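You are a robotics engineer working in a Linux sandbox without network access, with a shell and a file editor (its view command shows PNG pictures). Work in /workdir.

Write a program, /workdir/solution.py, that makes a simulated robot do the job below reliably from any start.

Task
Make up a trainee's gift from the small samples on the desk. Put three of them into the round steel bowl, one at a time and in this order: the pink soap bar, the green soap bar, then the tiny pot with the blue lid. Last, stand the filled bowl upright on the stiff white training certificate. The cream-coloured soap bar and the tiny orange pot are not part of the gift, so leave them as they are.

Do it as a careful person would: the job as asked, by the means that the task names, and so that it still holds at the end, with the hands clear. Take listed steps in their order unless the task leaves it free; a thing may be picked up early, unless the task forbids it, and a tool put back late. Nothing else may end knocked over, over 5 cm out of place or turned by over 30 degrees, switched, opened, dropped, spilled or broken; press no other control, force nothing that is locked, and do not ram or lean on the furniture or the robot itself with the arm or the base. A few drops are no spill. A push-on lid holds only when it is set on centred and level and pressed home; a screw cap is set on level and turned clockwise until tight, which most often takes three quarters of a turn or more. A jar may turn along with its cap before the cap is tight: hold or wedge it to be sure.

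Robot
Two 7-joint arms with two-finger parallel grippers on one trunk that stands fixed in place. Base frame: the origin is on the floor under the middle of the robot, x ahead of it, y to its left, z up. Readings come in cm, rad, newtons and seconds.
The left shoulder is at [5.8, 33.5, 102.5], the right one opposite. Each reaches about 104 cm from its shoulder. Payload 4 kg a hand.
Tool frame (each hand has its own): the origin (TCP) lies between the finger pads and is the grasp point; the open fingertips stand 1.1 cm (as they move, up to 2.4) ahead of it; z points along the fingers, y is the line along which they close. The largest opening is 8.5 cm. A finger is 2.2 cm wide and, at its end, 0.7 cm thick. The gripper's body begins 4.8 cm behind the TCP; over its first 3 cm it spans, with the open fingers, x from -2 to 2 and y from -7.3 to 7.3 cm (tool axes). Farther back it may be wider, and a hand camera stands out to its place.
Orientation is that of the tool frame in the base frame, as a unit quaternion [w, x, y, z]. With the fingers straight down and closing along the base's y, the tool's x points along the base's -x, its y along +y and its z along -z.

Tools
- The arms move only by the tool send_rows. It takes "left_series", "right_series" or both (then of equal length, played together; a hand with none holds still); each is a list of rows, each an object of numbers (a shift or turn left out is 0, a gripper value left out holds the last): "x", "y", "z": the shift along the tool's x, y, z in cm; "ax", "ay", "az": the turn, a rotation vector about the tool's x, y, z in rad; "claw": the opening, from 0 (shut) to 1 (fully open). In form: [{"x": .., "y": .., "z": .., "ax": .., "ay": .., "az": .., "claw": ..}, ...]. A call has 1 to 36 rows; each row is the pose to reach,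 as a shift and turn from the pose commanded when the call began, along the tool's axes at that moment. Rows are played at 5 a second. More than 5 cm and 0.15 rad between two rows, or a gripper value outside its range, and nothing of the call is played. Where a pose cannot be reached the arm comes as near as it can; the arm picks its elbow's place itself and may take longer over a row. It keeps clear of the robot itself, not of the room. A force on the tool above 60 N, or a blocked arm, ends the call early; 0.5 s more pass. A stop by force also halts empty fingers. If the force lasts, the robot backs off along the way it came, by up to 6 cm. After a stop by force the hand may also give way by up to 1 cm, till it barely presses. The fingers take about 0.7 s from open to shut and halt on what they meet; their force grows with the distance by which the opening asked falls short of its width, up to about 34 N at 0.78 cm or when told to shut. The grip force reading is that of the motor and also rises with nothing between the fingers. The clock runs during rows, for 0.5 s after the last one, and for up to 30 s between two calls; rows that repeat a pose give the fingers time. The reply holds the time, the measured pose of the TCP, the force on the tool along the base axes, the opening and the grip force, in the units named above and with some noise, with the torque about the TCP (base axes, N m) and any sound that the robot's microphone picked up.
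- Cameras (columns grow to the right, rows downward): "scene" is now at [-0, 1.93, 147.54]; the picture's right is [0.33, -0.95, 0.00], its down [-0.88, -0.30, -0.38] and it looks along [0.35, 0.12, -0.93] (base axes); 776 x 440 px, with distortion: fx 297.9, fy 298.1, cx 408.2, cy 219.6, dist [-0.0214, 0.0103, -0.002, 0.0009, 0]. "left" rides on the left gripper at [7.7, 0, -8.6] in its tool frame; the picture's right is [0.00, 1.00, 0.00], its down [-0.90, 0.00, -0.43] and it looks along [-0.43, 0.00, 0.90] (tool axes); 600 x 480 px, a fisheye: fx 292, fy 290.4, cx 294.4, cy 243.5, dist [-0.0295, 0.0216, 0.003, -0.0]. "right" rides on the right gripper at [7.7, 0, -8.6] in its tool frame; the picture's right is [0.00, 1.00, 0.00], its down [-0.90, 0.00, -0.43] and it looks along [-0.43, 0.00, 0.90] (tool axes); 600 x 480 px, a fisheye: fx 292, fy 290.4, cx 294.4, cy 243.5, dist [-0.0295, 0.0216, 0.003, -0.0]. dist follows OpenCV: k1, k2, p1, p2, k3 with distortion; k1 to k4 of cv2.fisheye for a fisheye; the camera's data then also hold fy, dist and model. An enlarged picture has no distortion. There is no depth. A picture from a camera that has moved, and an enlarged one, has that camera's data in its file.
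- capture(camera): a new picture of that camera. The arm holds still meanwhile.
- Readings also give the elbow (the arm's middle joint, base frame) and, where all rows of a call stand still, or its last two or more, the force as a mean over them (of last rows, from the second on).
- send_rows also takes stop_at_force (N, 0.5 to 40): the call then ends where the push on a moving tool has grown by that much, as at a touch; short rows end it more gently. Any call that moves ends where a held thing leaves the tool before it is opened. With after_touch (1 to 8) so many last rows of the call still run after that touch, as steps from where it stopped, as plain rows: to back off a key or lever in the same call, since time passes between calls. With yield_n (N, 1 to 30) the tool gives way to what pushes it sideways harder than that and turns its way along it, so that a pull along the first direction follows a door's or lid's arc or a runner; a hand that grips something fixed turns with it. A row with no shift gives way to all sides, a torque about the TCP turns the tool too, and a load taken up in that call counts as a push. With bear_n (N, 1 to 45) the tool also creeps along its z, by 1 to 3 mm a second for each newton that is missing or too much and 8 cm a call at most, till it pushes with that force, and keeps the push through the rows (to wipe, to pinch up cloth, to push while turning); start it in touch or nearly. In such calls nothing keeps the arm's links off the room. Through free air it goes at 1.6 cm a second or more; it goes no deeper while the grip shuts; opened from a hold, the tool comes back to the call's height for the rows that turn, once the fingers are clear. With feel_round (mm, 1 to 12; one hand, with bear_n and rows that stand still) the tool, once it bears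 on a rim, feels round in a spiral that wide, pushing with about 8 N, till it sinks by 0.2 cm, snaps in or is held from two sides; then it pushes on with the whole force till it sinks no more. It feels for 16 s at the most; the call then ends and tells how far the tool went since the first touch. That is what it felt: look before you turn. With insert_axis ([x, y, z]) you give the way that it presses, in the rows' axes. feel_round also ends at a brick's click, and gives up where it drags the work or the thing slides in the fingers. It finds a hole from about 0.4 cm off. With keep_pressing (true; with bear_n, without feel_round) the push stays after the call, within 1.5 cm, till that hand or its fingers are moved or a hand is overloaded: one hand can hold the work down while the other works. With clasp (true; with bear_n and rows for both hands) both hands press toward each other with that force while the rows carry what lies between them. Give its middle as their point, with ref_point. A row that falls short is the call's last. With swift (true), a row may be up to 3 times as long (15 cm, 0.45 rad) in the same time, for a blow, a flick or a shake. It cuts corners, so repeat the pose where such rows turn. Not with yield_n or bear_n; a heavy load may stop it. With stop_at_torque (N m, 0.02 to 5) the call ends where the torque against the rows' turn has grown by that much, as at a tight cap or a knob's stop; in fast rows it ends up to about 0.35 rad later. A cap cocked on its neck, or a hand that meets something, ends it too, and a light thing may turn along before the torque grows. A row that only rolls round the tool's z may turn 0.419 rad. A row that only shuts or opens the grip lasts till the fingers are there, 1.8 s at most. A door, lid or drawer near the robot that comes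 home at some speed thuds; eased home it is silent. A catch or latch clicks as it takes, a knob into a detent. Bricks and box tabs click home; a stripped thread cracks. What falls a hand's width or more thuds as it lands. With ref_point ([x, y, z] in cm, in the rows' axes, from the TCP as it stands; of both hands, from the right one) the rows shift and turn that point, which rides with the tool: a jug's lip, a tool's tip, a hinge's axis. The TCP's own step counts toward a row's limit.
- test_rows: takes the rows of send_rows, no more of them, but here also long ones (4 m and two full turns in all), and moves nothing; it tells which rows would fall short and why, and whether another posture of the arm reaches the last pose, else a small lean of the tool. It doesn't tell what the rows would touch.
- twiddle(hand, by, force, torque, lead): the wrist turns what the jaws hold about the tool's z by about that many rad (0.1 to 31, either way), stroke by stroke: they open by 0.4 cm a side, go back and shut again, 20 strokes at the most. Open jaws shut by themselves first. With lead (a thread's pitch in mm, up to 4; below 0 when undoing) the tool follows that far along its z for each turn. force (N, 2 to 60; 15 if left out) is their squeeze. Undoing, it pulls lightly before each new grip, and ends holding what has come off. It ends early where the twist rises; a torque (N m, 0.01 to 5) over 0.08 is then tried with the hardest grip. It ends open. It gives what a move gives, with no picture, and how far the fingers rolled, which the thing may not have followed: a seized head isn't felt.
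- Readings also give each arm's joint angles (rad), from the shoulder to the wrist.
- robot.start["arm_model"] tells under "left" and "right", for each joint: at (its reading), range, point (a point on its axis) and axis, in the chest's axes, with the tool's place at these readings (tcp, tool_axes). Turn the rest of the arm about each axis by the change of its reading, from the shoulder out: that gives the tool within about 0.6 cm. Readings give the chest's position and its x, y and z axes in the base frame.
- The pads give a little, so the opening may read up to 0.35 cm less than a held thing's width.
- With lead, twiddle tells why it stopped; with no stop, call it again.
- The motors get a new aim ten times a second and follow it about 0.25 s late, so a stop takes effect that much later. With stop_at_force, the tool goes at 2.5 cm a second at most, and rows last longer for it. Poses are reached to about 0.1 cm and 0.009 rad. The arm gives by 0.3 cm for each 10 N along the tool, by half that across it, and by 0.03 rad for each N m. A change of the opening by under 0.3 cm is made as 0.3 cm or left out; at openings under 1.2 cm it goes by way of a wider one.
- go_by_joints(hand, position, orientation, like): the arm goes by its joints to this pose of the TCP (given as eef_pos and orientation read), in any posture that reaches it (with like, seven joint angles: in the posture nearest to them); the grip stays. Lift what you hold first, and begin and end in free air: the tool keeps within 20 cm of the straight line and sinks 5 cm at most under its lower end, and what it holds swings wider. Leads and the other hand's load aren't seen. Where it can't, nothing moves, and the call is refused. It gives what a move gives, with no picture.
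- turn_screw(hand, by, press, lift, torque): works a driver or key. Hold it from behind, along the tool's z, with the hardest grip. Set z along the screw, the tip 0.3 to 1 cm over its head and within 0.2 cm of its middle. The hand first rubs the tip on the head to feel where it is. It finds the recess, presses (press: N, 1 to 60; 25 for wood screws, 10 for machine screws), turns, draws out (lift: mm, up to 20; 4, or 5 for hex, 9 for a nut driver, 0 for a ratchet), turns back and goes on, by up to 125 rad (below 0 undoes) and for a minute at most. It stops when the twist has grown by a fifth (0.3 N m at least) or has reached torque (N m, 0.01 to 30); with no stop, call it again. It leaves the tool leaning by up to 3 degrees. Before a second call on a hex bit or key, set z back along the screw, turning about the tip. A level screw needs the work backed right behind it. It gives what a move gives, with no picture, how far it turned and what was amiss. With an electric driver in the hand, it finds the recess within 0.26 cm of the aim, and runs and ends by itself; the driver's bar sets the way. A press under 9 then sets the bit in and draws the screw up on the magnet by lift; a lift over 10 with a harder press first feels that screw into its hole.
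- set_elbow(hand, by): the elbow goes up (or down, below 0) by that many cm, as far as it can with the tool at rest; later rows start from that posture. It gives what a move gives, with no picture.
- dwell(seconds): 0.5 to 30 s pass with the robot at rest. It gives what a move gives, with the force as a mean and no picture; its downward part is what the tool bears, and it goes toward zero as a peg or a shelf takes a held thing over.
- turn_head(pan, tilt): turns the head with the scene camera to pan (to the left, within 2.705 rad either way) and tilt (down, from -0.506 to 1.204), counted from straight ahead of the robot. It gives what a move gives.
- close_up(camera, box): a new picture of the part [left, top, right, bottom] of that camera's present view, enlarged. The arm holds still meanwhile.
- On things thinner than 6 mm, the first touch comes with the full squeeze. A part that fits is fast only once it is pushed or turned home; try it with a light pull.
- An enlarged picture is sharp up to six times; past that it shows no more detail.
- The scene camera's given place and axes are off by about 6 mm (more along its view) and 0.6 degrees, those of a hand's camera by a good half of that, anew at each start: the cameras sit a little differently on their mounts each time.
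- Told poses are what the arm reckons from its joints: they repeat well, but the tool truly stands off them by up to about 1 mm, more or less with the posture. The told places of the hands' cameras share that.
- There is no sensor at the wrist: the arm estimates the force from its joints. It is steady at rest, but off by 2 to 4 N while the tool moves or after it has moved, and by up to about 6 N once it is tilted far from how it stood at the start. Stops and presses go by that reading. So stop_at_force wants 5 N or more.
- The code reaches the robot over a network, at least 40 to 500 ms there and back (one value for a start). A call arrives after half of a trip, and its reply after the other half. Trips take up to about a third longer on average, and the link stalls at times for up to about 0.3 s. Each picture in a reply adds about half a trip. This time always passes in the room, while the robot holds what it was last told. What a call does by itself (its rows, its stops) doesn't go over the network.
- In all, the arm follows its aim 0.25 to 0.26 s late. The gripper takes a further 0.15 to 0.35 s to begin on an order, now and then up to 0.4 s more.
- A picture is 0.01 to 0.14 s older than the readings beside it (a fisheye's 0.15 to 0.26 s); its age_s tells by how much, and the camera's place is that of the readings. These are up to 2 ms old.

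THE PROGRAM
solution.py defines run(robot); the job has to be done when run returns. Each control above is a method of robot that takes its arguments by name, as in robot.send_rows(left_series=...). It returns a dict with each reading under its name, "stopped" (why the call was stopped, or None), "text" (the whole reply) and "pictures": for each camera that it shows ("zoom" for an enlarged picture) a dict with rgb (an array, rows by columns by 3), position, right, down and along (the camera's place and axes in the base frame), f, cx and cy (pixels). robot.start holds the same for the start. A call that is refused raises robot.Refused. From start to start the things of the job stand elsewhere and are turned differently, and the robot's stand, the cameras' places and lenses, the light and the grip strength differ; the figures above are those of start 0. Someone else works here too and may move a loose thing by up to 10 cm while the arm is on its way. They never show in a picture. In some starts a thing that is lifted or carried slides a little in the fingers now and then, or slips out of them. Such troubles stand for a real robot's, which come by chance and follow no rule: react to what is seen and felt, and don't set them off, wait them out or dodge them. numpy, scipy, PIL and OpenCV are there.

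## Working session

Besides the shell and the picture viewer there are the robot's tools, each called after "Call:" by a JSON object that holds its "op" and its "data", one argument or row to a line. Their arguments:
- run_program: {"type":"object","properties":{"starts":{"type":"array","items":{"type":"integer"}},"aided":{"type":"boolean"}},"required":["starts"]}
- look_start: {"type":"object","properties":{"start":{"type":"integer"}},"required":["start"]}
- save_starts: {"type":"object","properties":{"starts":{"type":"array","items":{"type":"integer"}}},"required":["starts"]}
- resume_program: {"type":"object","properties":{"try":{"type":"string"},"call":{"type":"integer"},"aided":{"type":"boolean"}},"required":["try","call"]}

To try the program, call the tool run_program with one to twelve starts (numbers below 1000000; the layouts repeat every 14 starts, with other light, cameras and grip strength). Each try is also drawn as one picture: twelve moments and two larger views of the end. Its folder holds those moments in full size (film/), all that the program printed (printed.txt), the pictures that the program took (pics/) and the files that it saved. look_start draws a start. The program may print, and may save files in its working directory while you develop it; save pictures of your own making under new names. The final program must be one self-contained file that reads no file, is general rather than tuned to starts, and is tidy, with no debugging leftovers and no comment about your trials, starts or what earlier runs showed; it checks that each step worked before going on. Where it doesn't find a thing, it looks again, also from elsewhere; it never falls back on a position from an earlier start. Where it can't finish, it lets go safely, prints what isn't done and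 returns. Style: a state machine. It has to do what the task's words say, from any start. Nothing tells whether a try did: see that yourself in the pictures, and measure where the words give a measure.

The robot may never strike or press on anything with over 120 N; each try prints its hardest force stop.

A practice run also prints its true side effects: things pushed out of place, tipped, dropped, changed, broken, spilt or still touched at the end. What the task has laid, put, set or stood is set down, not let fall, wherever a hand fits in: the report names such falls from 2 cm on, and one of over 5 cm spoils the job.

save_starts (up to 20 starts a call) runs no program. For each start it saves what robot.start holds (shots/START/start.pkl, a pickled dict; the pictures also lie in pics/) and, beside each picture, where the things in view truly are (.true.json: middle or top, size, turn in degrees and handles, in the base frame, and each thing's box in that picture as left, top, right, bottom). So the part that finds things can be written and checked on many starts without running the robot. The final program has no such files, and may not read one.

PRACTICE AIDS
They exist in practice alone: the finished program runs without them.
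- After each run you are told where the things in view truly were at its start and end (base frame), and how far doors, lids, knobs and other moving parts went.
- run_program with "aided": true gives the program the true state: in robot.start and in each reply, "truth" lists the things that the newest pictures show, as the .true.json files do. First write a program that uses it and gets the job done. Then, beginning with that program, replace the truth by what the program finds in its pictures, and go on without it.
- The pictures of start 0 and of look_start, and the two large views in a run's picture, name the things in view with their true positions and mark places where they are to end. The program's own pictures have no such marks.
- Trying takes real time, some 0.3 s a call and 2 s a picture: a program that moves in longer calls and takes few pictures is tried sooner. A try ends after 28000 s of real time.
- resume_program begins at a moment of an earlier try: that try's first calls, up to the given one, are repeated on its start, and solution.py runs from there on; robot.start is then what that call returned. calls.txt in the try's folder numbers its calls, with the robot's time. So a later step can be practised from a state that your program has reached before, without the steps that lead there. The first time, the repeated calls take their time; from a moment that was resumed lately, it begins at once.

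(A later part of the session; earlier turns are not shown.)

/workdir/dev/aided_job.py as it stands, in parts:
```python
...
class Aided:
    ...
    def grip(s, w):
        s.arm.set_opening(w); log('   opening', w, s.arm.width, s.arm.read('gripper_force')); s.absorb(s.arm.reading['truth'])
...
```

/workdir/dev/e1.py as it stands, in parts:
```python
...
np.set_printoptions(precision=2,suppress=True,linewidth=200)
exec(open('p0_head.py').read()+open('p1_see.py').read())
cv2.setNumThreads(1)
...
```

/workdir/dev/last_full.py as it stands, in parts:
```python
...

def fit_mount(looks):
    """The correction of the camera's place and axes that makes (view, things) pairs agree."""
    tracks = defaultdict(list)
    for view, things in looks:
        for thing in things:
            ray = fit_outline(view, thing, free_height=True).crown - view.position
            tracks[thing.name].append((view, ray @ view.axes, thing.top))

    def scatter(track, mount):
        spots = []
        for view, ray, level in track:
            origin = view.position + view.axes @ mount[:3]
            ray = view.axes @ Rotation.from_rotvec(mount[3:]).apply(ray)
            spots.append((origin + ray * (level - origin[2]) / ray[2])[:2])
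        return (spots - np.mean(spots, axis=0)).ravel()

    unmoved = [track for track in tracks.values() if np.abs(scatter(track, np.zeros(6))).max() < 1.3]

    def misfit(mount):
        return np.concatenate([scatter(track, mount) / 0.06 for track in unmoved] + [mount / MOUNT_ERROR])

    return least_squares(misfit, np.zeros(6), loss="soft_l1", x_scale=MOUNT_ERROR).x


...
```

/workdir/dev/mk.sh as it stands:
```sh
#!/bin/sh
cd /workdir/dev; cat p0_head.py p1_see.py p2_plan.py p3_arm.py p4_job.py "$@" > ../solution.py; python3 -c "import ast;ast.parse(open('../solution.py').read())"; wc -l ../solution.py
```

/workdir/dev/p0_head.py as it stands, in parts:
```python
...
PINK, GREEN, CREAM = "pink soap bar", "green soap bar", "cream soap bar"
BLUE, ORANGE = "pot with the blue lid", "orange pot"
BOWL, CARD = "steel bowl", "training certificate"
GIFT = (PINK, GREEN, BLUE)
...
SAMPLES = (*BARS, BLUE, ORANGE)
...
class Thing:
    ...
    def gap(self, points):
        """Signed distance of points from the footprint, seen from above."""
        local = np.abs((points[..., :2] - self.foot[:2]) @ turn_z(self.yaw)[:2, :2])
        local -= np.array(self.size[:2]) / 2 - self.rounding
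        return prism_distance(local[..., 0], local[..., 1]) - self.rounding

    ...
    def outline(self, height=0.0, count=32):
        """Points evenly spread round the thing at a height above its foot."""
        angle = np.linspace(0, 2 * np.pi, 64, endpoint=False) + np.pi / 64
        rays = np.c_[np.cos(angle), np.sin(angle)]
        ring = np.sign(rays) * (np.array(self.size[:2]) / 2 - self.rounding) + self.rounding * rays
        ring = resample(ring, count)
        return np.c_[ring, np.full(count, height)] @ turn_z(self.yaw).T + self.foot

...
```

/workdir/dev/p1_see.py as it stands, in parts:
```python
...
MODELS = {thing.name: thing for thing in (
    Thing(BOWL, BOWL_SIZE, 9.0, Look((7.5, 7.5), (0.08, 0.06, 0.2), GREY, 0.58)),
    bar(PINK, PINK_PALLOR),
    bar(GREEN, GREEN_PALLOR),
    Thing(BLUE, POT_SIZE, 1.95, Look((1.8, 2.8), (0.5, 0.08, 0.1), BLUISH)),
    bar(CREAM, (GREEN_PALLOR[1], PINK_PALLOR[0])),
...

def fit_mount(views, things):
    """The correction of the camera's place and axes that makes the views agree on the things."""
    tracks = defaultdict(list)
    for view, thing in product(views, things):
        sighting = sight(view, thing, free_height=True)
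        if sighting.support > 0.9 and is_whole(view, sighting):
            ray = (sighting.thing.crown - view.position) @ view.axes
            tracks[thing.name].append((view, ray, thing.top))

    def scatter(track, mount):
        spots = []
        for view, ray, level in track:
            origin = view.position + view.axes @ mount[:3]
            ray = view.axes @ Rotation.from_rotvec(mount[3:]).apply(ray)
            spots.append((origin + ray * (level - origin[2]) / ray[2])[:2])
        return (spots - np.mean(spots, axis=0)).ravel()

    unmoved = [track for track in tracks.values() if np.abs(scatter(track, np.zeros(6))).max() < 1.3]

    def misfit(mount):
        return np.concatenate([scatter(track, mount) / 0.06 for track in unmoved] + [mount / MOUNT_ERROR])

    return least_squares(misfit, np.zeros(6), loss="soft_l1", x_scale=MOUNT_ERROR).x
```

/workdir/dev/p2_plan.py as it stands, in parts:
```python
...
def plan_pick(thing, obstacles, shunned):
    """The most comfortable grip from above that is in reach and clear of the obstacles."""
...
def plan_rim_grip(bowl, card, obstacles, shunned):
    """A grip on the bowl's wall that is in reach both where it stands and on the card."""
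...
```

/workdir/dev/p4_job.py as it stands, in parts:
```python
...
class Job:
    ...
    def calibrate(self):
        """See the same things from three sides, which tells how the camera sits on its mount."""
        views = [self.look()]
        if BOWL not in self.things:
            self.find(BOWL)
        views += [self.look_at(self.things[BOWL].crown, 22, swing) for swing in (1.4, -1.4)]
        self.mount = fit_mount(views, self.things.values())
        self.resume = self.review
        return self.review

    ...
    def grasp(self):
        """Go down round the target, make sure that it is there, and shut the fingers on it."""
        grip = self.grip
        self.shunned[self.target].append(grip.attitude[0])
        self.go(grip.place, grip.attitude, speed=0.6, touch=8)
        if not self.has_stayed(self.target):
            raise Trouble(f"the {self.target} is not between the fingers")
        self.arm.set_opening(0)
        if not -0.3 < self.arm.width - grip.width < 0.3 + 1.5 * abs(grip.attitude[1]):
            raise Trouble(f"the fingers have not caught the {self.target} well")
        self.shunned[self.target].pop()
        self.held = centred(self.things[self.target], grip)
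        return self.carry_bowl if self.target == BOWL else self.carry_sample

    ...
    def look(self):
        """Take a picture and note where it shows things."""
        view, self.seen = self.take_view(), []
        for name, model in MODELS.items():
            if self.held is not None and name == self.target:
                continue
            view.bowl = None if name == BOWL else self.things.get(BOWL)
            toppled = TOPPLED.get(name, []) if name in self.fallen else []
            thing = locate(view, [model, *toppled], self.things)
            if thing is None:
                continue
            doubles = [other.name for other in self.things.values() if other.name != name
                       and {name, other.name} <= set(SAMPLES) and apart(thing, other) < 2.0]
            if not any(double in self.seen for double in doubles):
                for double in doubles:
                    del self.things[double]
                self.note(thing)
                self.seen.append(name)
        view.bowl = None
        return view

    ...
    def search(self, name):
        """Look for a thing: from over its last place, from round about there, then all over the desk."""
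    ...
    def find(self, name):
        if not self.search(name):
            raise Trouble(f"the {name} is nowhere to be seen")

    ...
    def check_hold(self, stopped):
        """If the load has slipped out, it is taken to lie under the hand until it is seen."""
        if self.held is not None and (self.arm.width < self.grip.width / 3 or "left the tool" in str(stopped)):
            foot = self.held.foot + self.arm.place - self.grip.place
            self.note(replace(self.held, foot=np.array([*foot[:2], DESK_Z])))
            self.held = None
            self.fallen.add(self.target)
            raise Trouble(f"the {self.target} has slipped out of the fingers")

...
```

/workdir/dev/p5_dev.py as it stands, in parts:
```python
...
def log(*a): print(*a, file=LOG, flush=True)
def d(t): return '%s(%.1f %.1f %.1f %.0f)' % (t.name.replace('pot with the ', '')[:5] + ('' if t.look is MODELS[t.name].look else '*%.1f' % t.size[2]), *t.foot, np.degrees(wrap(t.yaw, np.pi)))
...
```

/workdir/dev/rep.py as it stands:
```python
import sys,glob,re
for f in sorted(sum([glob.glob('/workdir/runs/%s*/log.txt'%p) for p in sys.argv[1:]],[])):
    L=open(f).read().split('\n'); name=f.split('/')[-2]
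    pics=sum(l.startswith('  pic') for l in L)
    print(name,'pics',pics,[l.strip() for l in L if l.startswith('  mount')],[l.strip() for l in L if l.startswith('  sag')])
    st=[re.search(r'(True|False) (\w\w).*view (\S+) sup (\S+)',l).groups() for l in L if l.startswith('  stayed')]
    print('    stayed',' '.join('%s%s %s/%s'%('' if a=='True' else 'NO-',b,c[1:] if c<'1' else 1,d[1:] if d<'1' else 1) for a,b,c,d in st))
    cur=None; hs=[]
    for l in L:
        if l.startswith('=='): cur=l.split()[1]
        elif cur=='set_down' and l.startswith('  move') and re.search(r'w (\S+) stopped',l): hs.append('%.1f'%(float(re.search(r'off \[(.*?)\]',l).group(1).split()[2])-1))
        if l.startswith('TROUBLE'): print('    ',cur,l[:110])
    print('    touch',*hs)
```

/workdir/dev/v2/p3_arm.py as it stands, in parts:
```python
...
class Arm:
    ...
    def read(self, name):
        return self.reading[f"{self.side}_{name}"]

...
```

Call:
{"op": "run_program", "data": {
  "starts": [22,23,24,25,26,27]
}}

```text
start 22: the program ran to its end; ended at 196 s after 86 calls; force stops 0; side effects: none; picture: runs/015_start22/film.png
truly, at the start (base frame, cm): unstamped soap bar middle [62.0, 1.5, 76.2], turned -20.0 degrees; steel wash bowl middle [60.0, 30.0, 78.8], turned 90.0 degrees; unstamped soap bar middle [73.0, 9.0, 76.2], turned 90.0 degrees; sample pot middle [73.0, 19.0, 76.4], turned 90.0 degrees; certificate holder middle [35.2, 13.8, 75.3], turned -172.0 degrees; toner box lid middle [34.2, -24.7, 87.2], turned to 4.6 degrees (shut 0.0, open 130.0); toner box middle [33.8, -24.8, 80.6], turned 92.0 degrees; new toner cartridge middle [33.8, -24.8, 79.4], turned 92.0 degrees; wrapping paper offcut middle [65.0, -16.2, 75.0], its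 own corners [[79.1, -26.1, 75.0], [80.7, -9.1, 75.0], [50.9, -6.3, 75.0], [49.3, -23.2, 75.0]], 100% lying open; green folder middle [41.2, 54.5, 75.5], its own corners [[48.9, 41.2, 75.3], [49.8, 67.2, 75.5], [33.4, 67.8, 75.5], [32.5, 41.8, 75.4]], 100% lying open; unstamped soap bar middle [62.0, 49.0, 76.2], turned 90.0 degrees
truly, at the end (base frame, cm): unstamped soap bar middle [37.2, 18.1, 77.6], turned -17.0 degrees; steel wash bowl middle [36.0, 14.4, 79.3], turned 96.0 degrees; unstamped soap bar middle [33.9, 11.7, 77.6], turned 72.0 degrees; sample pot middle [40.3, 11.2, 77.8], turned 68.0 degrees; certificate holder middle [35.3, 13.8, 75.3], turned -172.0 degrees; toner box lid middle [34.2, -24.7, 87.2], turned to 4.6 degrees (shut 0.0, open 130.0); large white wrapping sheet middle [67.2, 30.5, 75.0], its own corners [[81.6, -8.0, 75.0], [88.6, 65.6, 75.0], [52.8, 69.1, 75.1], [45.7, -4.6, 75.0]], 100% lying open; toner box middle [33.8, -24.8, 80.6], turned 92.0 degrees; sample pot middle [76.0, 31.0, 76.4], turned 90.0 degrees; new toner cartridge middle [33.8, -24.8, 79.4], turned 92.0 degrees
truly, parts that move: toner box lid turns from 0 (shut) to 130 (open) degrees: 4.6 at the start, 4.6 to 4.6 on the way, 4.6 at the end
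carry_sample: the green soap bar has slipped out of the fingers
The gift is made up and stands on the certificate.

start 23: the program ran to its end; ended at 193 s after 88 calls; force stops 0; side effects: none; picture: runs/015_start23/film.png
truly, at the start (base frame, cm): unstamped soap bar middle [62.2, -0.7, 76.2], turned -149.0 degrees; steel wash bowl middle [60.0, 25.0, 78.8], turned 90.0 degrees; unstamped soap bar middle [73.0, 4.0, 76.2], turned 90.0 degrees; sample pot middle [73.0, 14.0, 76.4], turned 90.0 degrees; certificate holder middle [34.3, 17.0, 75.2], turned -77.0 degrees; unstamped soap bar middle [62.0, 44.0, 76.2], turned 90.0 degrees; toner box lid middle [34.2, -29.7, 87.2], turned to 4.6 degrees (shut 0.0, open 130.0); green folder middle [41.2, 49.5, 75.5], its own corners [[48.9, 36.2, 75.3], [49.8, 62.2, 75.5], [33.4, 62.8, 75.5], [32.5, 36.8, 75.4]], 100% lying open; large white wrapping sheet middle [67.2, 25.5, 75.0], its own corners [[81.6, -13.0, 75.0], [88.6, 60.6, 75.0], [52.8, 64.1, 75.1], [45.7, -9.6, 75.0]], 100% lying open; red board folder middle [41.6, 54.5, 75.2], turned 87.0 degrees; toner box middle [33.8, -29.8, 80.6], turned 92.0 degrees; new toner cartridge middle [33.8, -29.8, 79.4], turned 92.0 degrees; sample pot middle [76.0, 26.0, 76.4], turned 90.0 degrees
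truly, at the end (base frame, cm): unstamped soap bar middle [32.6, 19.4, 77.6], turned -141.0 degrees; steel wash bowl middle [35.0, 16.6, 79.3], turned 98.0 degrees; unstamped soap bar middle [35.7, 12.9, 77.6], turned 128.0 degrees; sample pot middle [40.0, 18.2, 77.8], turned 123.0 degrees; certificate holder middle [34.3, 16.9, 75.2], turned -77.0 degrees; toner box lid middle [34.2, -29.7, 87.2], turned to 4.6 degrees (shut 0.0, open 130.0); large white wrapping sheet middle [67.2, 25.5, 75.0], its own corners [[81.6, -13.0, 75.0], [88.6, 60.6, 75.0], [52.8, 64.1, 75.1], [45.7, -9.6, 75.0]], 100% lying open; toner box middle [33.8, -29.8, 80.6], turned 92.0 degrees; sample pot middle [76.0, 26.0, 76.4], turned 90.0 degrees; new toner cartridge middle [33.8, -29.8, 79.4], turned 92.0 degrees; unstamped soap bar middle [62.0, 44.0, 76.2], turned 90.0 degrees
truly, parts that move: toner box lid turns from 0 (shut) to 130 (open) degrees: 4.6 at the start, 4.6 to 4.6 on the way, 4.6 at the end
carry_bowl: the steel bowl has slipped out of the fingers
The gift is made up and stands on the certificate.

start 24: the program ran to its end; ended at 259 s after 109 calls; force stops 0; side effects: none; picture: runs/015_start24/film.png
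truly, at the start (base frame, cm): unstamped soap bar middle [61.6, -5.6, 76.2], turned 19.0 degrees; steel wash bowl middle [55.0, 25.0, 78.8], turned 90.0 degrees; unstamped soap bar middle [68.0, 4.0, 76.2], turned 90.0 degrees; sample pot middle [68.0, 14.0, 76.4], turned 90.0 degrees; certificate holder middle [30.3, 17.2, 75.2], turned 77.0 degrees; unstamped soap bar middle [57.0, 44.0, 76.2], turned 90.0 degrees; toner box lid middle [29.2, -29.8, 87.2], turned to 4.6 degrees (shut 0.0, open 130.0); green folder middle [36.2, 49.5, 75.5], its own corners [[43.9, 36.2, 75.3], [44.8, 62.2, 75.5], [28.4, 62.8, 75.5], [27.5, 36.8, 75.4]], 100% lying open; large white wrapping sheet middle [62.2, 25.5, 75.0], its own corners [[76.6, -13.0, 75.0], [83.6, 60.6, 75.0], [47.8, 64.1, 75.1], [40.7, -9.6, 75.0]], 100% lying open; red board folder middle [36.6, 54.5, 75.2], turned 87.0 degrees; sample pot middle [71.0, 26.0, 76.4], turned 90.0 degrees; toner box middle [28.8, -29.8, 80.6], turned 92.0 degrees; new toner cartridge middle [28.8, -29.8, 79.4], turned 92.0 degrees
truly, at the end (base frame, cm): unstamped soap bar middle [27.0, 18.7, 77.6], turned 39.0 degrees; steel wash bowl middle [30.1, 17.2, 79.3], turned 99.0 degrees; unstamped soap bar middle [30.7, 13.5, 77.6], turned 129.0 degrees; sample pot middle [35.0, 17.6, 77.8], turned 132.0 degrees; certificate holder middle [30.1, 17.2, 75.2], turned 77.0 degrees; toner box lid middle [29.2, -29.8, 87.2], turned to 4.6 degrees (shut 0.0, open 130.0); large white wrapping sheet middle [62.1, 25.3, 75.0], its own corners [[76.3, -13.3, 75.0], [83.6, 60.3, 75.0], [47.8, 63.8, 75.1], [40.5, -9.8, 75.0]], 100% lying open; sample pot middle [70.9, 25.7, 76.4], turned 90.0 degrees; toner box middle [28.8, -29.8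, 80.6], turned 92.0 degrees; new toner cartridge middle [28.8, -29.8, 79.4], turned 92.0 degrees; unstamped soap bar middle [56.9, 43.8, 76.2], turned 90.0 degrees
truly, parts that move: toner box lid turns from 0 (shut) to 130 (open) degrees: 4.6 at the start, 4.6 to 4.6 on the way, 4.6 at the end
carry_bowl: the steel bowl has slid down in the fingers
carry_bowl: the steel bowl has slipped out of the fingers
The gift is made up and stands on the certificate.

start 25: the program ran to its end; ended at 166 s after 75 calls; force stops 0; side effects: none; picture: runs/015_start25/film.png
truly, at the start (base frame, cm): unstamped soap bar middle [63.1, 7.1, 76.2], turned -81.0 degrees; steel wash bowl middle [60.0, 30.0, 78.8], turned 90.0 degrees; unstamped soap bar middle [73.0, 9.0, 76.2], turned 90.0 degrees; sample pot middle [73.0, 19.0, 76.4], turned 90.0 degrees; certificate holder middle [34.7, 11.9, 75.3], turned -129.0 degrees; toner box lid middle [34.2, -24.8, 87.2], turned to 4.6 degrees (shut 0.0, open 130.0); toner box middle [33.8, -24.8, 80.6], turned 92.0 degrees; new toner cartridge middle [33.8, -24.8, 79.4], turned 92.0 degrees; large white wrapping sheet middle [67.2, 30.5, 75.0], its own corners [[81.6, -8.1, 75.0], [88.7, 65.6, 75.0], [52.8, 69.1, 75.1], [45.7, -4.6, 75.0]], 100% lying open; unstamped soap bar middle [62.0, 49.0, 76.2], turned 90.0 degrees; green folder middle [41.2, 54.5, 75.5], its own corners [[48.9, 41.2, 75.3], [49.8, 67.2, 75.5], [33.5, 67.8, 75.5], [32.6, 41.8, 75.4]], 100% lying open
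truly, at the end (base frame, cm): unstamped soap bar middle [38.4, 13.5, 77.6], turned -63.0 degrees; steel wash bowl middle [34.8, 11.8, 79.3], turned 90.0 degrees; unstamped soap bar middle [31.4, 11.2, 77.6], turned 56.0 degrees; sample pot middle [35.4, 6.2, 77.8], turned 31.0 degrees; certificate holder middle [34.7, 11.7, 75.3], turned -129.0 degrees; toner box lid middle [34.2, -24.8, 87.2], turned to 4.6 degrees (shut 0.0, open 130.0); large white wrapping sheet middle [67.2, 30.5, 75.0], its own corners [[81.6, -8.1, 75.0], [88.7, 65.6, 75.0], [52.8, 69.0, 75.1], [45.7, -4.6, 75.0]], 100% lying open; toner box middle [33.8, -24.8, 80.6], turned 92.0 degrees; sample pot middle [76.0, 31.0, 76.4], turned 90.0 degrees; new toner cartridge middle [33.8, -24.8, 79.4], turned 92.0 degrees
truly, parts that move: toner box lid turns from 0 (shut) to 130 (open) degrees: 4.6 at the start, 4.6 to 4.6 on the way, 4.6 at the end
The gift is made up and stands on the certificate.

start 26: the program ran to its end; ended at 165 s after 77 calls; force stops 0; side effects: none; picture: runs/015_start26/film.png
truly, at the start (base frame, cm): unstamped soap bar middle [54.6, -6.2, 76.2], turned -91.0 degrees; steel wash bowl middle [51.3, 16.0, 78.8], turned 92.0 degrees; unstamped soap bar middle [68.0, 4.0, 76.2], turned 90.0 degrees; sample pot middle [68.0, 14.0, 76.4], turned 90.0 degrees; certificate holder middle [30.2, 0.4, 75.2], turned 88.0 degrees; toner box lid middle [29.2, -29.8, 87.2], turned to 4.6 degrees (shut 0.0, open 130.0); large white wrapping sheet middle [62.2, 25.5, 75.0], its own corners [[76.6, -13.1, 75.0], [83.7, 60.6, 75.0], [47.8, 64.1, 75.1], [40.7, -9.6, 75.0]], 100% lying open; unstamped soap bar middle [57.0, 44.0, 76.2], turned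 90.0 degrees; green folder middle [36.2, 49.5, 75.5], its own corners [[43.9, 36.2, 75.3], [44.8, 62.2, 75.5], [28.5, 62.8, 75.5], [27.6, 36.8, 75.4]], 100% lying open; sample pot middle [71.0, 26.0, 76.4], turned 90.0 degrees; wrapping paper offcut middle [60.0, -21.2, 75.0], its own corners [[74.1, -31.1, 75.0], [75.7, -14.2, 75.0], [45.9, -11.3, 75.0], [44.3, -28.2, 75.0]], 100% lying open; toner box middle [28.8, -29.8, 80.6], turned 92.0 degrees; new toner cartridge middle [28.8, -29.8, 79.4], turned 92.0 degrees; red board folder middle [36.6, 54.5, 75.2], turned 87.0 degrees
truly, at the end (base frame, cm): unstamped soap bar middle [34.0, 1.1, 77.6], turned -80.0 degrees; steel wash bowl middle [30.5, 0.5, 79.3], turned 95.0 degrees; unstamped soap bar middle [26.8, 1.2, 77.6], turned -169.0 degrees; sample pot middle [29.3, -5.0, 77.8], turned 5.0 degrees; certificate holder middle [30.3, 0.2, 75.2], turned 89.0 degrees; toner box lid middle [29.2, -29.8, 87.2], turned to 4.6 degrees (shut 0.0, open 130.0); large white wrapping sheet middle [62.2, 25.5, 75.0], its own corners [[76.6, -13.1, 75.0], [83.7, 60.6, 75.0], [47.8, 64.0, 75.1], [40.7, -9.6, 75.0]], 100% lying open; sample pot middle [71.0, 26.0, 76.4], turned 90.0 degrees; toner box middle [28.8, -29.8, 80.6], turned 92.0 degrees; new toner cartridge middle [28.8, -29.8, 79.4], turned 92.0 degrees; unstamped soap bar middle [57.0, 44.0, 76.2], turned 90.0 degrees
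truly, parts that move: toner box lid turns from 0 (shut) to 130 (open) degrees: 4.6 at the start, 4.6 to 4.6 on the way, 4.6 at the end
The gift is made up and stands on the certificate.

start 27: the program ran to its end; ended at 197 s after 75 calls; force stops 0; side effects: none; picture: runs/015_start27/film.png
truly, at the start (base frame, cm): unstamped soap bar middle [62.0, -0.9, 76.2], turned 9.0 degrees; steel wash bowl middle [56.3, 23.4, 78.8], turned -173.0 degrees; unstamped soap bar middle [73.0, 4.0, 76.2], turned 90.0 degrees; sample pot middle [73.0, 14.0, 76.4], turned 90.0 degrees; certificate holder middle [31.4, 6.8, 75.2], turned -94.0 degrees; toner box lid middle [34.2, -29.7, 87.2], turned to 4.6 degrees (shut 0.0, open 130.0); toner box middle [33.8, -29.8, 80.6], turned 92.0 degrees; green folder middle [41.2, 49.5, 75.5], its own corners [[48.9, 36.2, 75.3], [49.8, 62.2, 75.5], [33.4, 62.8, 75.5], [32.5, 36.8, 75.4]], 100% lying open; new toner cartridge middle [33.8, -29.8, 79.4], turned 92.0 degrees; unstamped soap bar middle [62.0, 44.0, 76.2], turned 90.0 degrees; red board folder middle [41.6, 54.5, 75.2], turned 87.0 degrees; wrapping paper offcut middle [65.0, -21.2, 75.0], its own corners [[79.1, -31.1, 75.0], [80.8, -14.1, 75.0], [50.9, -11.3, 75.0], [49.3, -28.2, 75.0]], 100% lying open
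truly, at the end (base frame, cm): unstamped soap bar middle [30.5, 10.7, 77.6], turned 4.0 degrees; steel wash bowl middle [30.9, 6.9, 79.3], turned -177.0 degrees; unstamped soap bar middle [32.2, 3.8, 77.6], turned 94.0 degrees; sample pot middle [36.8, 7.8, 77.8], turned 109.0 degrees; certificate holder middle [31.3, 6.6, 75.2], turned -94.0 degrees; toner box lid middle [34.2, -29.7, 87.2], turned to 4.6 degrees (shut 0.0, open 130.0); large white wrapping sheet middle [67.2, 25.5, 75.0], its own corners [[81.6, -13.0, 75.0], [88.6, 60.6, 75.0], [52.8, 64.1, 75.1], [45.7, -9.6, 75.0]], 100% lying open; toner box middle [33.8, -29.8, 80.6], turned 92.0 degrees; new toner cartridge middle [33.8, -29.8, 79.4], turned 92.0 degrees; sample pot middle [76.0, 26.0, 76.4], turned 90.0 degrees; unstamped soap bar middle [62.0, 44.0, 76.2], turned 90.0 degrees
truly, parts that move: toner box lid turns from 0 (shut) to 130 (open) degrees: 4.6 at the start, 4.6 to 4.6 on the way, 4.6 at the end
The gift is made up and stands on the certificate.
```

```bash
cd /workdir/dev; python3 rep.py 015; sed -n '/== approach steel/,$p' ../runs/015_start24/log.txt | cut -c1-190
```

```text
015_start22 pics 25 ['mount [0.13 0.09 0.48] [0.2  0.07 0.2 ]'] ['sag 0.88']
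    stayed pi 1/.99 st .54/1 gr 1/1 gr 1/1 st .39/.97 po 1/1 st .40/1 st .47/1
     carry_sample TROUBLE the green soap bar has slipped out of the fingers
    touch 0.4 0.7 0.0 0.1
015_start23 pics 26 ['mount [ 0.09 -0.59 -0.65] [ 0.06  0.19 -0.02]'] ['sag 0.73']
    stayed pi 1/1 st .54/1 gr 1/1 st .38/.97 po 1/1 st .42/.97 st .60/1 st .59/1
     carry_bowl TROUBLE the steel bowl has slipped out of the fingers
    touch 0.0 0.0 0.3 0.4
015_start24 pics 32 ['mount [-0.19 -0.05  0.06] [0.03 0.17 0.12]'] ['sag 4.65', 'sag 0.89', 'sag 0.68']
    stayed pi 1/.91 st .54/1 gr 1/.93 st .51/.96 po 1/1 st .40/.95 st .49/1 st .48/1 st .48/1
     carry_bowl TROUBLE the steel bowl has slid down in the fingers
     carry_bowl TROUBLE the steel bowl has slipped out of the fingers
    touch 0.0 1.0 0.2 0.7
015_start25 pics 22 ['mount [-0.25 -0.01  0.1 ] [ 0.04 -0.24  0.06]'] ['sag 0.91']
    stayed pi 1/.98 st .54/.98 gr 1/1 st .43/.95 po 1/1 st .39/1 st .44/1
    touch 0.5 0.1 0.1 0.7
015_start26 pics 23 ['mount [ 0.28 -0.29  0.14] [-0.19  0.42 -0.08]'] ['sag 1.01']
    stayed pi 1/.99 st .53/1 gr 1/1 st .69/1 po 1/1 st .40/1 st .51/1
    touch 0.1 0.1 0.1 0.1
015_start27 pics 22 ['mount [0.36 0.18 0.14] [-0.13  0.18  0.03]'] ['sag 0.86']
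    stayed pi 1/.99 st .53/1 gr .79/1 st .30/1 po 1/1 st .26/1 st .50/1
    touch 0.1 0.1 0.1 0.1
== approach steel bowl t=149
  move [55.  33.6 91.4] [ 0. -0.  0.] off [ 0.  -0.  -0.1] w 3.58 
  pic 17
  seen steel(55.0 24.9 75.0 0) pink (53.2 27.9 75.8 31) green(56.5 21.5 75.8 -59) blue (60.6 25.3 75.8 20) cream(57.2 43.9 75.0 90) orang(71.1 25.9 75.0 0)
  move [59.3 32.4 91.6] [-0.53 -0.   -0.  ] off [-0.  -0.   0.1] w 3.58 
== grasp steel bowl t=158
  move [59.3 32.4 81.5] [-0.53 -0.   -0.  ] off [ 0. -0.  0.] w 3.58 
  pic 18
  stayed True steel bowl view 0.49 sup 1.00 [-0.06  0.    0.  ]
  opening 0 0.45
== carry_bowl steel bowl t=166
  move [59.3 32.3 86.3] [-0.52  0.   -0.  ] off [ 0.  -0.1  0. ] w 0.38 
  pic 19
  sag 4.65
TROUBLE the steel bowl has slid down in the fingers
== recover steel bowl t=168
  move [59.3 32.3 86.3] [-0.52  0.    0.  ] off [ 0.  0. -0.] w 0.38 
  move [59.3 32.4 86.3] [-0.52 -0.    0.  ] off [ 0.  0. -0.] w 0.38 
  move [59.3 32.4 84.3] [-0.52 -0.01 -0.  ] off [ 0.  -0.   3.8] w 0.38 stopped in row 7 (left hand): the force on the tool changed by as much
  move [59.4 32.4 84.3] [-0.52 -0.01 -0.  ] off [ 0.1 -0.   3.8] w 0.38 stopped in row 3 (left hand): the force on the tool changed by as much
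  opening 3.6 3.58
  move [59.2 32.4 92.3] [-0.52 -0.01  0.  ] off [-0. -0. -0.] w 3.58 
== review steel bowl t=183
  move [49.9 25.7 99.9] [-0.17 -0.    0.01] off [-0. -0. -0.] w 8.48 
  pic 20
  seen steel(55.7 24.4 75.0 0) pink (53.7 27.2 75.8 37) green(57.8 21.2 75.8 -54) blue (61.2 25.4 75.8 20) cream(57.1 43.6 75.0 90) train(30.5 17.2 75.0 76)
  move [ 27.1  19.5 102.9] [-0.58 -0.   -0.  ] off [-0.   0.1  0. ] w 8.48 
  pic 21
  seen pink (53.9 27.1 75.8 37) cream(57.2 43.5 75.0 89) train(30.5 17.0 75.0 76)
== approach steel bowl t=189
  move [60.1 31.9 91.4] [-0.53 -0.    0.  ] off [ 0.1 -0.  -0.1] w 3.58 
  pic 22
  seen steel(55.8 24.5 75.0 0) pink (53.5 27.2 75.8 37) green(57.7 21.2 75.8 -54) blue (61.1 25.5 75.8 20) orang(71.0 25.6 75.0 0)
  move [60.1 32.  91.6] [-0.52 -0.    0.  ] off [-0.   0.   0.1] w 3.58 
== grasp steel bowl t=196
  move [60.1 32.  81.4] [-0.52  0.   -0.  ] off [ 0.  -0.  -0.1] w 3.58 
  pic 23
  stayed True steel bowl view 0.48 sup 1.00 [-0.11  0.09  0.  ]
  opening 0 0.32
== carry_bowl steel bowl t=204
  move [60.1 31.9 86.3] [-0.52  0.01 -0.  ] off [-0.  -0.1  0. ] w 0.29 
  pic 24
  sag 0.89
  move [39.6 25.9 86.4] [-0.52  0.01 -0.  ] off [4.7 1.3 0.1] w 0.0 stopped in row 15 (left hand): the held thing left the tool; the comma
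TROUBLE the steel bowl has slipped out of the fingers
== recover steel bowl t=211
  opening 3.6 3.58
== review steel bowl t=217
  move [ 30.6  20.7 100. ] [-0.48 -0.    0.  ] off [-0.   0.   0.1] w 8.48 
  pic 25
  seen steel(38.6 19.4 75.5 0) pink (35.7 21.0 76.3 40) green(39.3 15.7 76.3 -50) blue (43.6 19.9 76.3 20) cream(57.1 43.5 75.0 90) train(30.3 17.0 75.0 76)
  move [ 26.9  19.3 102.9] [-0.59  0.01  0.  ] off [-0.  0.  0.] w 8.48 
  pic 26
  seen steel(38.6 19.4 75.5 0) pink (35.7 20.9 76.3 39) green(39.3 15.7 76.3 -50) blue (43.7 19.9 76.3 20) cream(57.1 43.5 75.0 -90) train(30.3 16.9 75.0 76)
== approach steel bowl t=222
  move [40.9 27.7 91.9] [-0.26 -0.   -0.  ] off [ 0.  -0.1 -0.1] w 3.58 
  pic 27
  seen steel(38.6 19.6 75.5 0) pink (35.6 21.0 76.3 40) green(39.2 15.7 76.3 -50) blue (43.5 19.9 76.3 20) cream(57.1 43.6 75.0 -90) train(30.2 17.0 75.0 76)
  move [40.8 27.9 92. ] [-0.26 -0.   -0.  ] off [-0.1 -0.1  0. ] w 3.58 
== grasp steel bowl t=229
  move [40.9 28.  82. ] [-0.26  0.    0.  ] off [-0.  0. -0.] w 3.58 
  pic 28
  stayed True steel bowl view 0.48 sup 1.00 [-0.14 -0.16  0.  ]
  opening 0 0.58
== carry_bowl steel bowl t=237
  move [40.9 28.  86.3] [-0.26  0.01  0.  ] off [ 0. -0.  0.] w 0.58 
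  pic 29
  sag 0.68
  move [32.4 25.4 86.3] [-0.26 -0.    0.01] off [-0. -0.  0.] w 0.58 
== set_down steel bowl t=242
  move [32.5 25.4 82.7] [-0.26  0.    0.  ] off [0.  0.1 1.7] w 0.58 stopped in row 11 (left hand): the force on the tool changed by as muc
  opening 3.6 3.58
  move [32.4 25.4 90.7] [-0.26  0.    0.  ] off [0. 0. 0.] w 3.58 
== review steel bowl t=250
  move [ 26.   19.8 100.4] [-0.59  0.   -0.  ] off [ 0.  -0.1 -0. ] w 8.48 
  pic 30
  seen steel(30.1 17.1 75.5 0) pink (27.2 18.6 76.3 40) green(30.9 13.3 76.3 -51) blue (35.2 17.4 76.3 20) train(30.3 17.1 75.0 76)
  move [ 26.9  19.4 102.9] [-0.59 -0.   -0.  ] off [-0.   0.1  0. ] w 8.48 
  pic 31
  seen steel(30.1 17.0 75.5 0) pink (27.2 18.6 76.3 40) green(30.9 13.3 76.3 -51) blue (35.2 17.4 76.3 20) cream(57.1 43.5 75.0 -90) train(30.3 17.1 75.0 76)
== finish steel bowl t=254
  move [ 57.   16.  107.8] [-0.    0.01  0.  ] off [ 0.  -0.  -0.2] w 8.48 
END steel(30.1 17.0 75.5 0) pink (27.2 18.6 76.3 40) blue (35.2 17.4 76.3 20) cream(57.1 43.5 75.0 -90) orang(71.0 25.6 75.0 0) train(30.3 17.1 75.0 76) green(30.9 13.3 76.3 -51)
```

View /workdir/runs/015_start24/film.png

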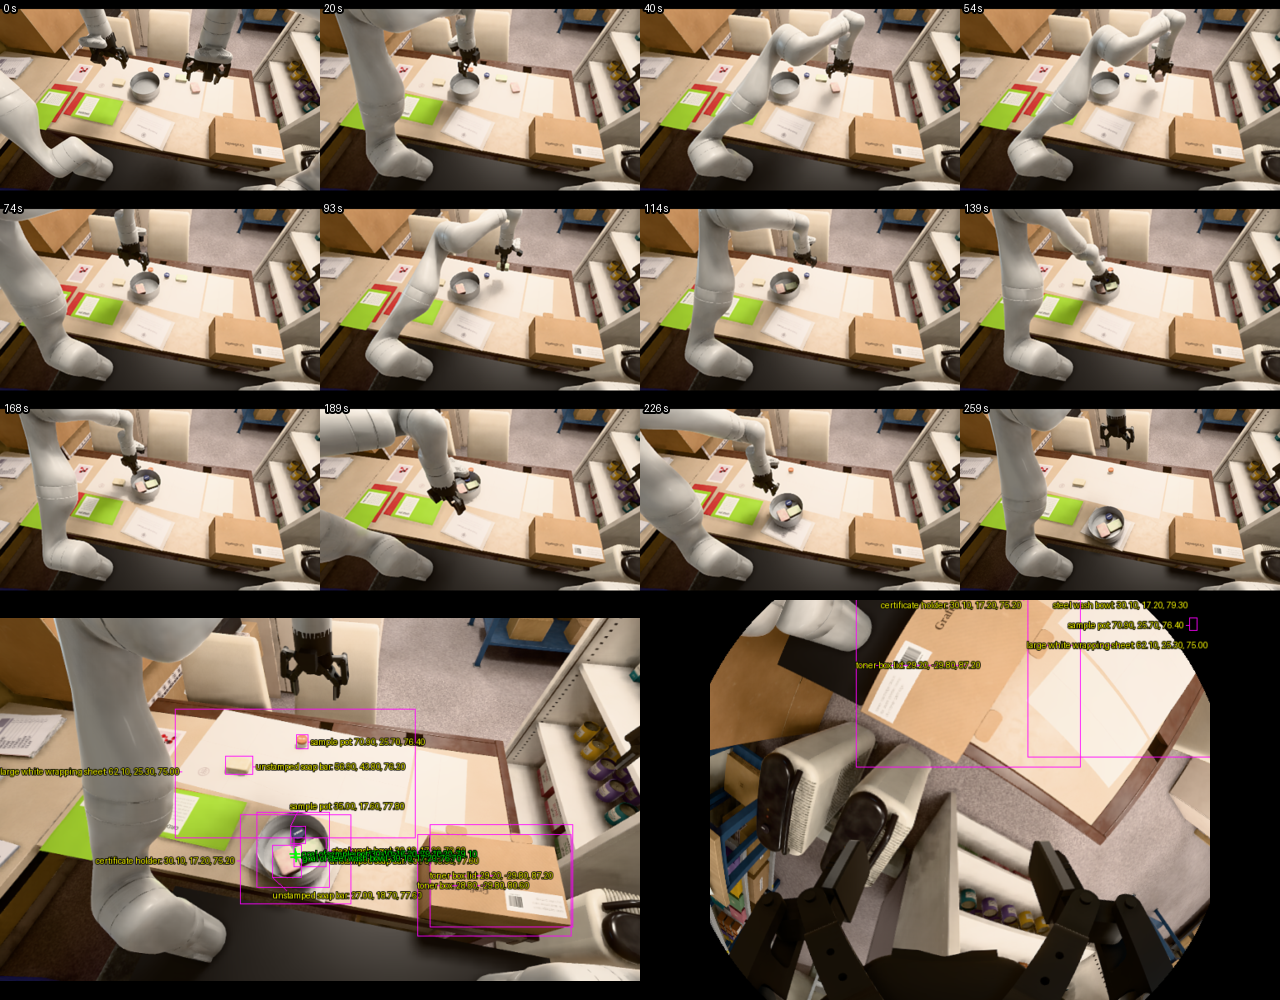

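```bash
cd /workdir/dev; cat > jumps.py <<'E'
import sys,glob,re,numpy as np
W=[]
for f in sorted(sum([glob.glob('/workdir/runs/%s*/log.txt'%p) for p in sys.argv[1:]],[])):
    last={}; st=None; out=[]
    for l in open(f):
        if l.startswith('=='): st=l.split()[1]; tg=l.split()[2][:5]
        if st in('carry_sample','carry_bowl','set_down'):
            if tg=='pot': last.pop('blue',None)
            last.pop(tg.strip(),None)
            if tg=='steel':
                for k in('pink','green','blue'): last.pop(k,None)
                m=re.search(r'move.* w (\S+)',l)
                if m and float(m.group(1))<2: W.append(float(m.group(1)))
        if l.startswith('  seen'):
            for n,x,y,z in re.findall(r'(\w+)[ *\d.]*\((\S+) (\S+) (\S+) ',l):
                p=np.array([x,y,z],float)
                if n in last and np.linalg.norm(p-last[n])>1.5: out.append('%s %s %s->%s'%(st,n,last[n],p))
                last[n]=p
    if out: print(f.split('/')[-2],*out,sep='\n   ')
print(np.unique(W,return_counts=True))
E
python3 jumps.py 011 012 013 015
```

```text
011_start0
   review train [30.9  3.8 75. ]->[19.8  0.1 75. ]
013_start15
   calibrate cream [73.9  4.  75. ]->[62.2 43.3 75. ]
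013_start16
   calibrate green [57.1 49.  75. ]->[67.9  9.  75. ]
   calibrate cream [68.1  9.1 75. ]->[57.2 48.9 75. ]
013_start17
   calibrate steel [59.7 30.9 75. ]->[60.6 29.3 75. ]
   calibrate cream [62.8 50.2 75. ]->[62.6 48.7 75. ]
   calibrate orang [75.9 31.9 75. ]->[76.8 30.4 75. ]
   calibrate train [36.6 17.3 75. ]->[37.6 15.7 75. ]
015_start23
   calibrate steel [59.5 24.1 75. ]->[60.  25.6 75. ]
   calibrate blue [72.3 13.2 75. ]->[72.8 14.7 75. ]
   calibrate orang [75.2 25.  75. ]->[75.8 26.6 75. ]
   calibrate train [34.  16.3 75. ]->[34.8 17.9 75. ]
(array([0.  , 0.29, 0.3 , 0.31, 0.36, 0.38, 0.4 , 0.43, 0.44, 0.45, 0.51,
       0.53, 0.56, 0.57, 0.58]), array([3, 9, 3, 3, 3, 1, 3, 1, 3, 1, 3, 3, 3, 3, 3]))
```

```bash
cd /workdir/dev; python3 - <<'E'
s=open('p1_see.py').read()
s=s.replace('''def fit_mount(views, things):
    """The correction of the camera's place and axes that makes the views agree on the things."""
    tracks = defaultdict(list)
    for view, thing in product(views, things):
''','''def fit_mount(looks):
    """The correction of the camera's place and axes that makes pairs of (view, thing seen) agree."""
    tracks = defaultdict(list)
    for view, thing in looks:
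''')
s=s.replace("np.zeros(6))).max() < 1.3]","np.zeros(6))).max() < 2.0]")
open('p1_see.py','w').write(s)
s=open('p4_job.py').read()
s=s.replace('''        views = [self.look()]
        if BOWL not in self.things:
            self.find(BOWL)
        views += [self.look_at(self.things[BOWL].crown, 22, swing) for swing in (1.4, -1.4)]
        self.mount = fit_mount(views, self.things.values())
''','''        looks = self.look()
        if BOWL not in self.things:
            self.find(BOWL)
        for swing in (1.4, -1.4):
            looks += self.look_at(self.things[BOWL].crown, 22, swing)
        self.mount = fit_mount(looks)
''')
s=s.replace('''        """Take a picture and note where it shows things."""''','''        """Take a picture and note where it shows things. Returns pairs of (view, thing seen)."""''')
s=s.replace('''        view.bowl = None
        return view

    def look_at''','''        view.bowl = None
        return [(view, self.things[name]) for name in self.seen]

    def look_at''')
s=s.replace("self.arm.width < self.grip.width / 3","self.arm.width < self.grip.width / 4")
s=s.replace("if not -0.3 < self.arm.width - grip.width","if not -0.34 < self.arm.width - grip.width")
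open('p4_job.py','w').write(s)
E
cat > e22.py <<'E'
# can every thing be gripped after a move of up to 10 cm?
import glob,json,time,numpy as np
exec(open('p0_head.py').read()+open('p1_see.py').read()+open('p2_plan.py').read())
rng=np.random.default_rng(0)
import re
L=[]
for f in sorted(glob.glob('../runs/01[35]*/log.txt')):
    K={}
    for l in open(f):
        if l.startswith('== approach'): break
        if l.startswith('  seen'):
            for n,x,y,z,a in re.findall(r'(\w+) *\((\S+) (\S+) (\S+) (\S+)\)',l):
                n=[m for m in MODELS if m.replace('pot with the ','').startswith(n)][0]
                K[n]=replace(MODELS[n],foot=np.array([x,y,z],float),yaw=np.radians(float(a)))
    L.append(K)
bad=Counter(); tot=Counter()
for it in range(1500):
    K=dict(L[it%len(L)]); n=rng.choice([*GIFT,BOWL,CARD]); a=rng.uniform(0,6.3); r=rng.uniform(3,10)
    t=replace(K[n],foot=K[n].foot+[r*np.cos(a),r*np.sin(a),0],yaw=K[n].yaw+rng.uniform(-.4,.4))
    g=min(o.gap(t.outline(0,64)).min() for m,o in K.items() if m!=n)
    if g<0.3 or t.foot[0]>80 or t.foot[0]<26: continue
    K[n]=t; tot[n]+=1
    for m in GIFT:
        th=K.pop(m)
        if plan_pick(th,[o for o in K.values() if o.top>75.6],[]) is None: bad[n]+=1; print('moved',n,'gap %.1f'%g,'fails',m,th.foot.round(1),'to bowl %.1f'%K[BOWL].gap(th.outline(0,64)).min())
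    if plan_rim_grip(K[BOWL],K[CARD],[o for m,o in K.items() if m in SAMPLES],[]) is None: bad[n]+=1; print('rim',n,K[BOWL].foot,K[CARD].foot)
print(bad,tot)
E
export OMP_NUM_THREADS=1 OPENBLAS_NUM_THREADS=1; time python3 e22.py | tail -40
```

```text
Traceback (most recent call last):
  File "/workdir/dev/e22.py", line 19, in <module>
    t=replace(K[n],foot=K[n].foot+[r*np.cos(a),r*np.sin(a),0],yaw=K[n].yaw+rng.uniform(-.4,.4))
              ~^^^
KeyError: np.str_('green soap bar')

real	0m1.411s
user	0m1.264s
sys	0m0.073s
```

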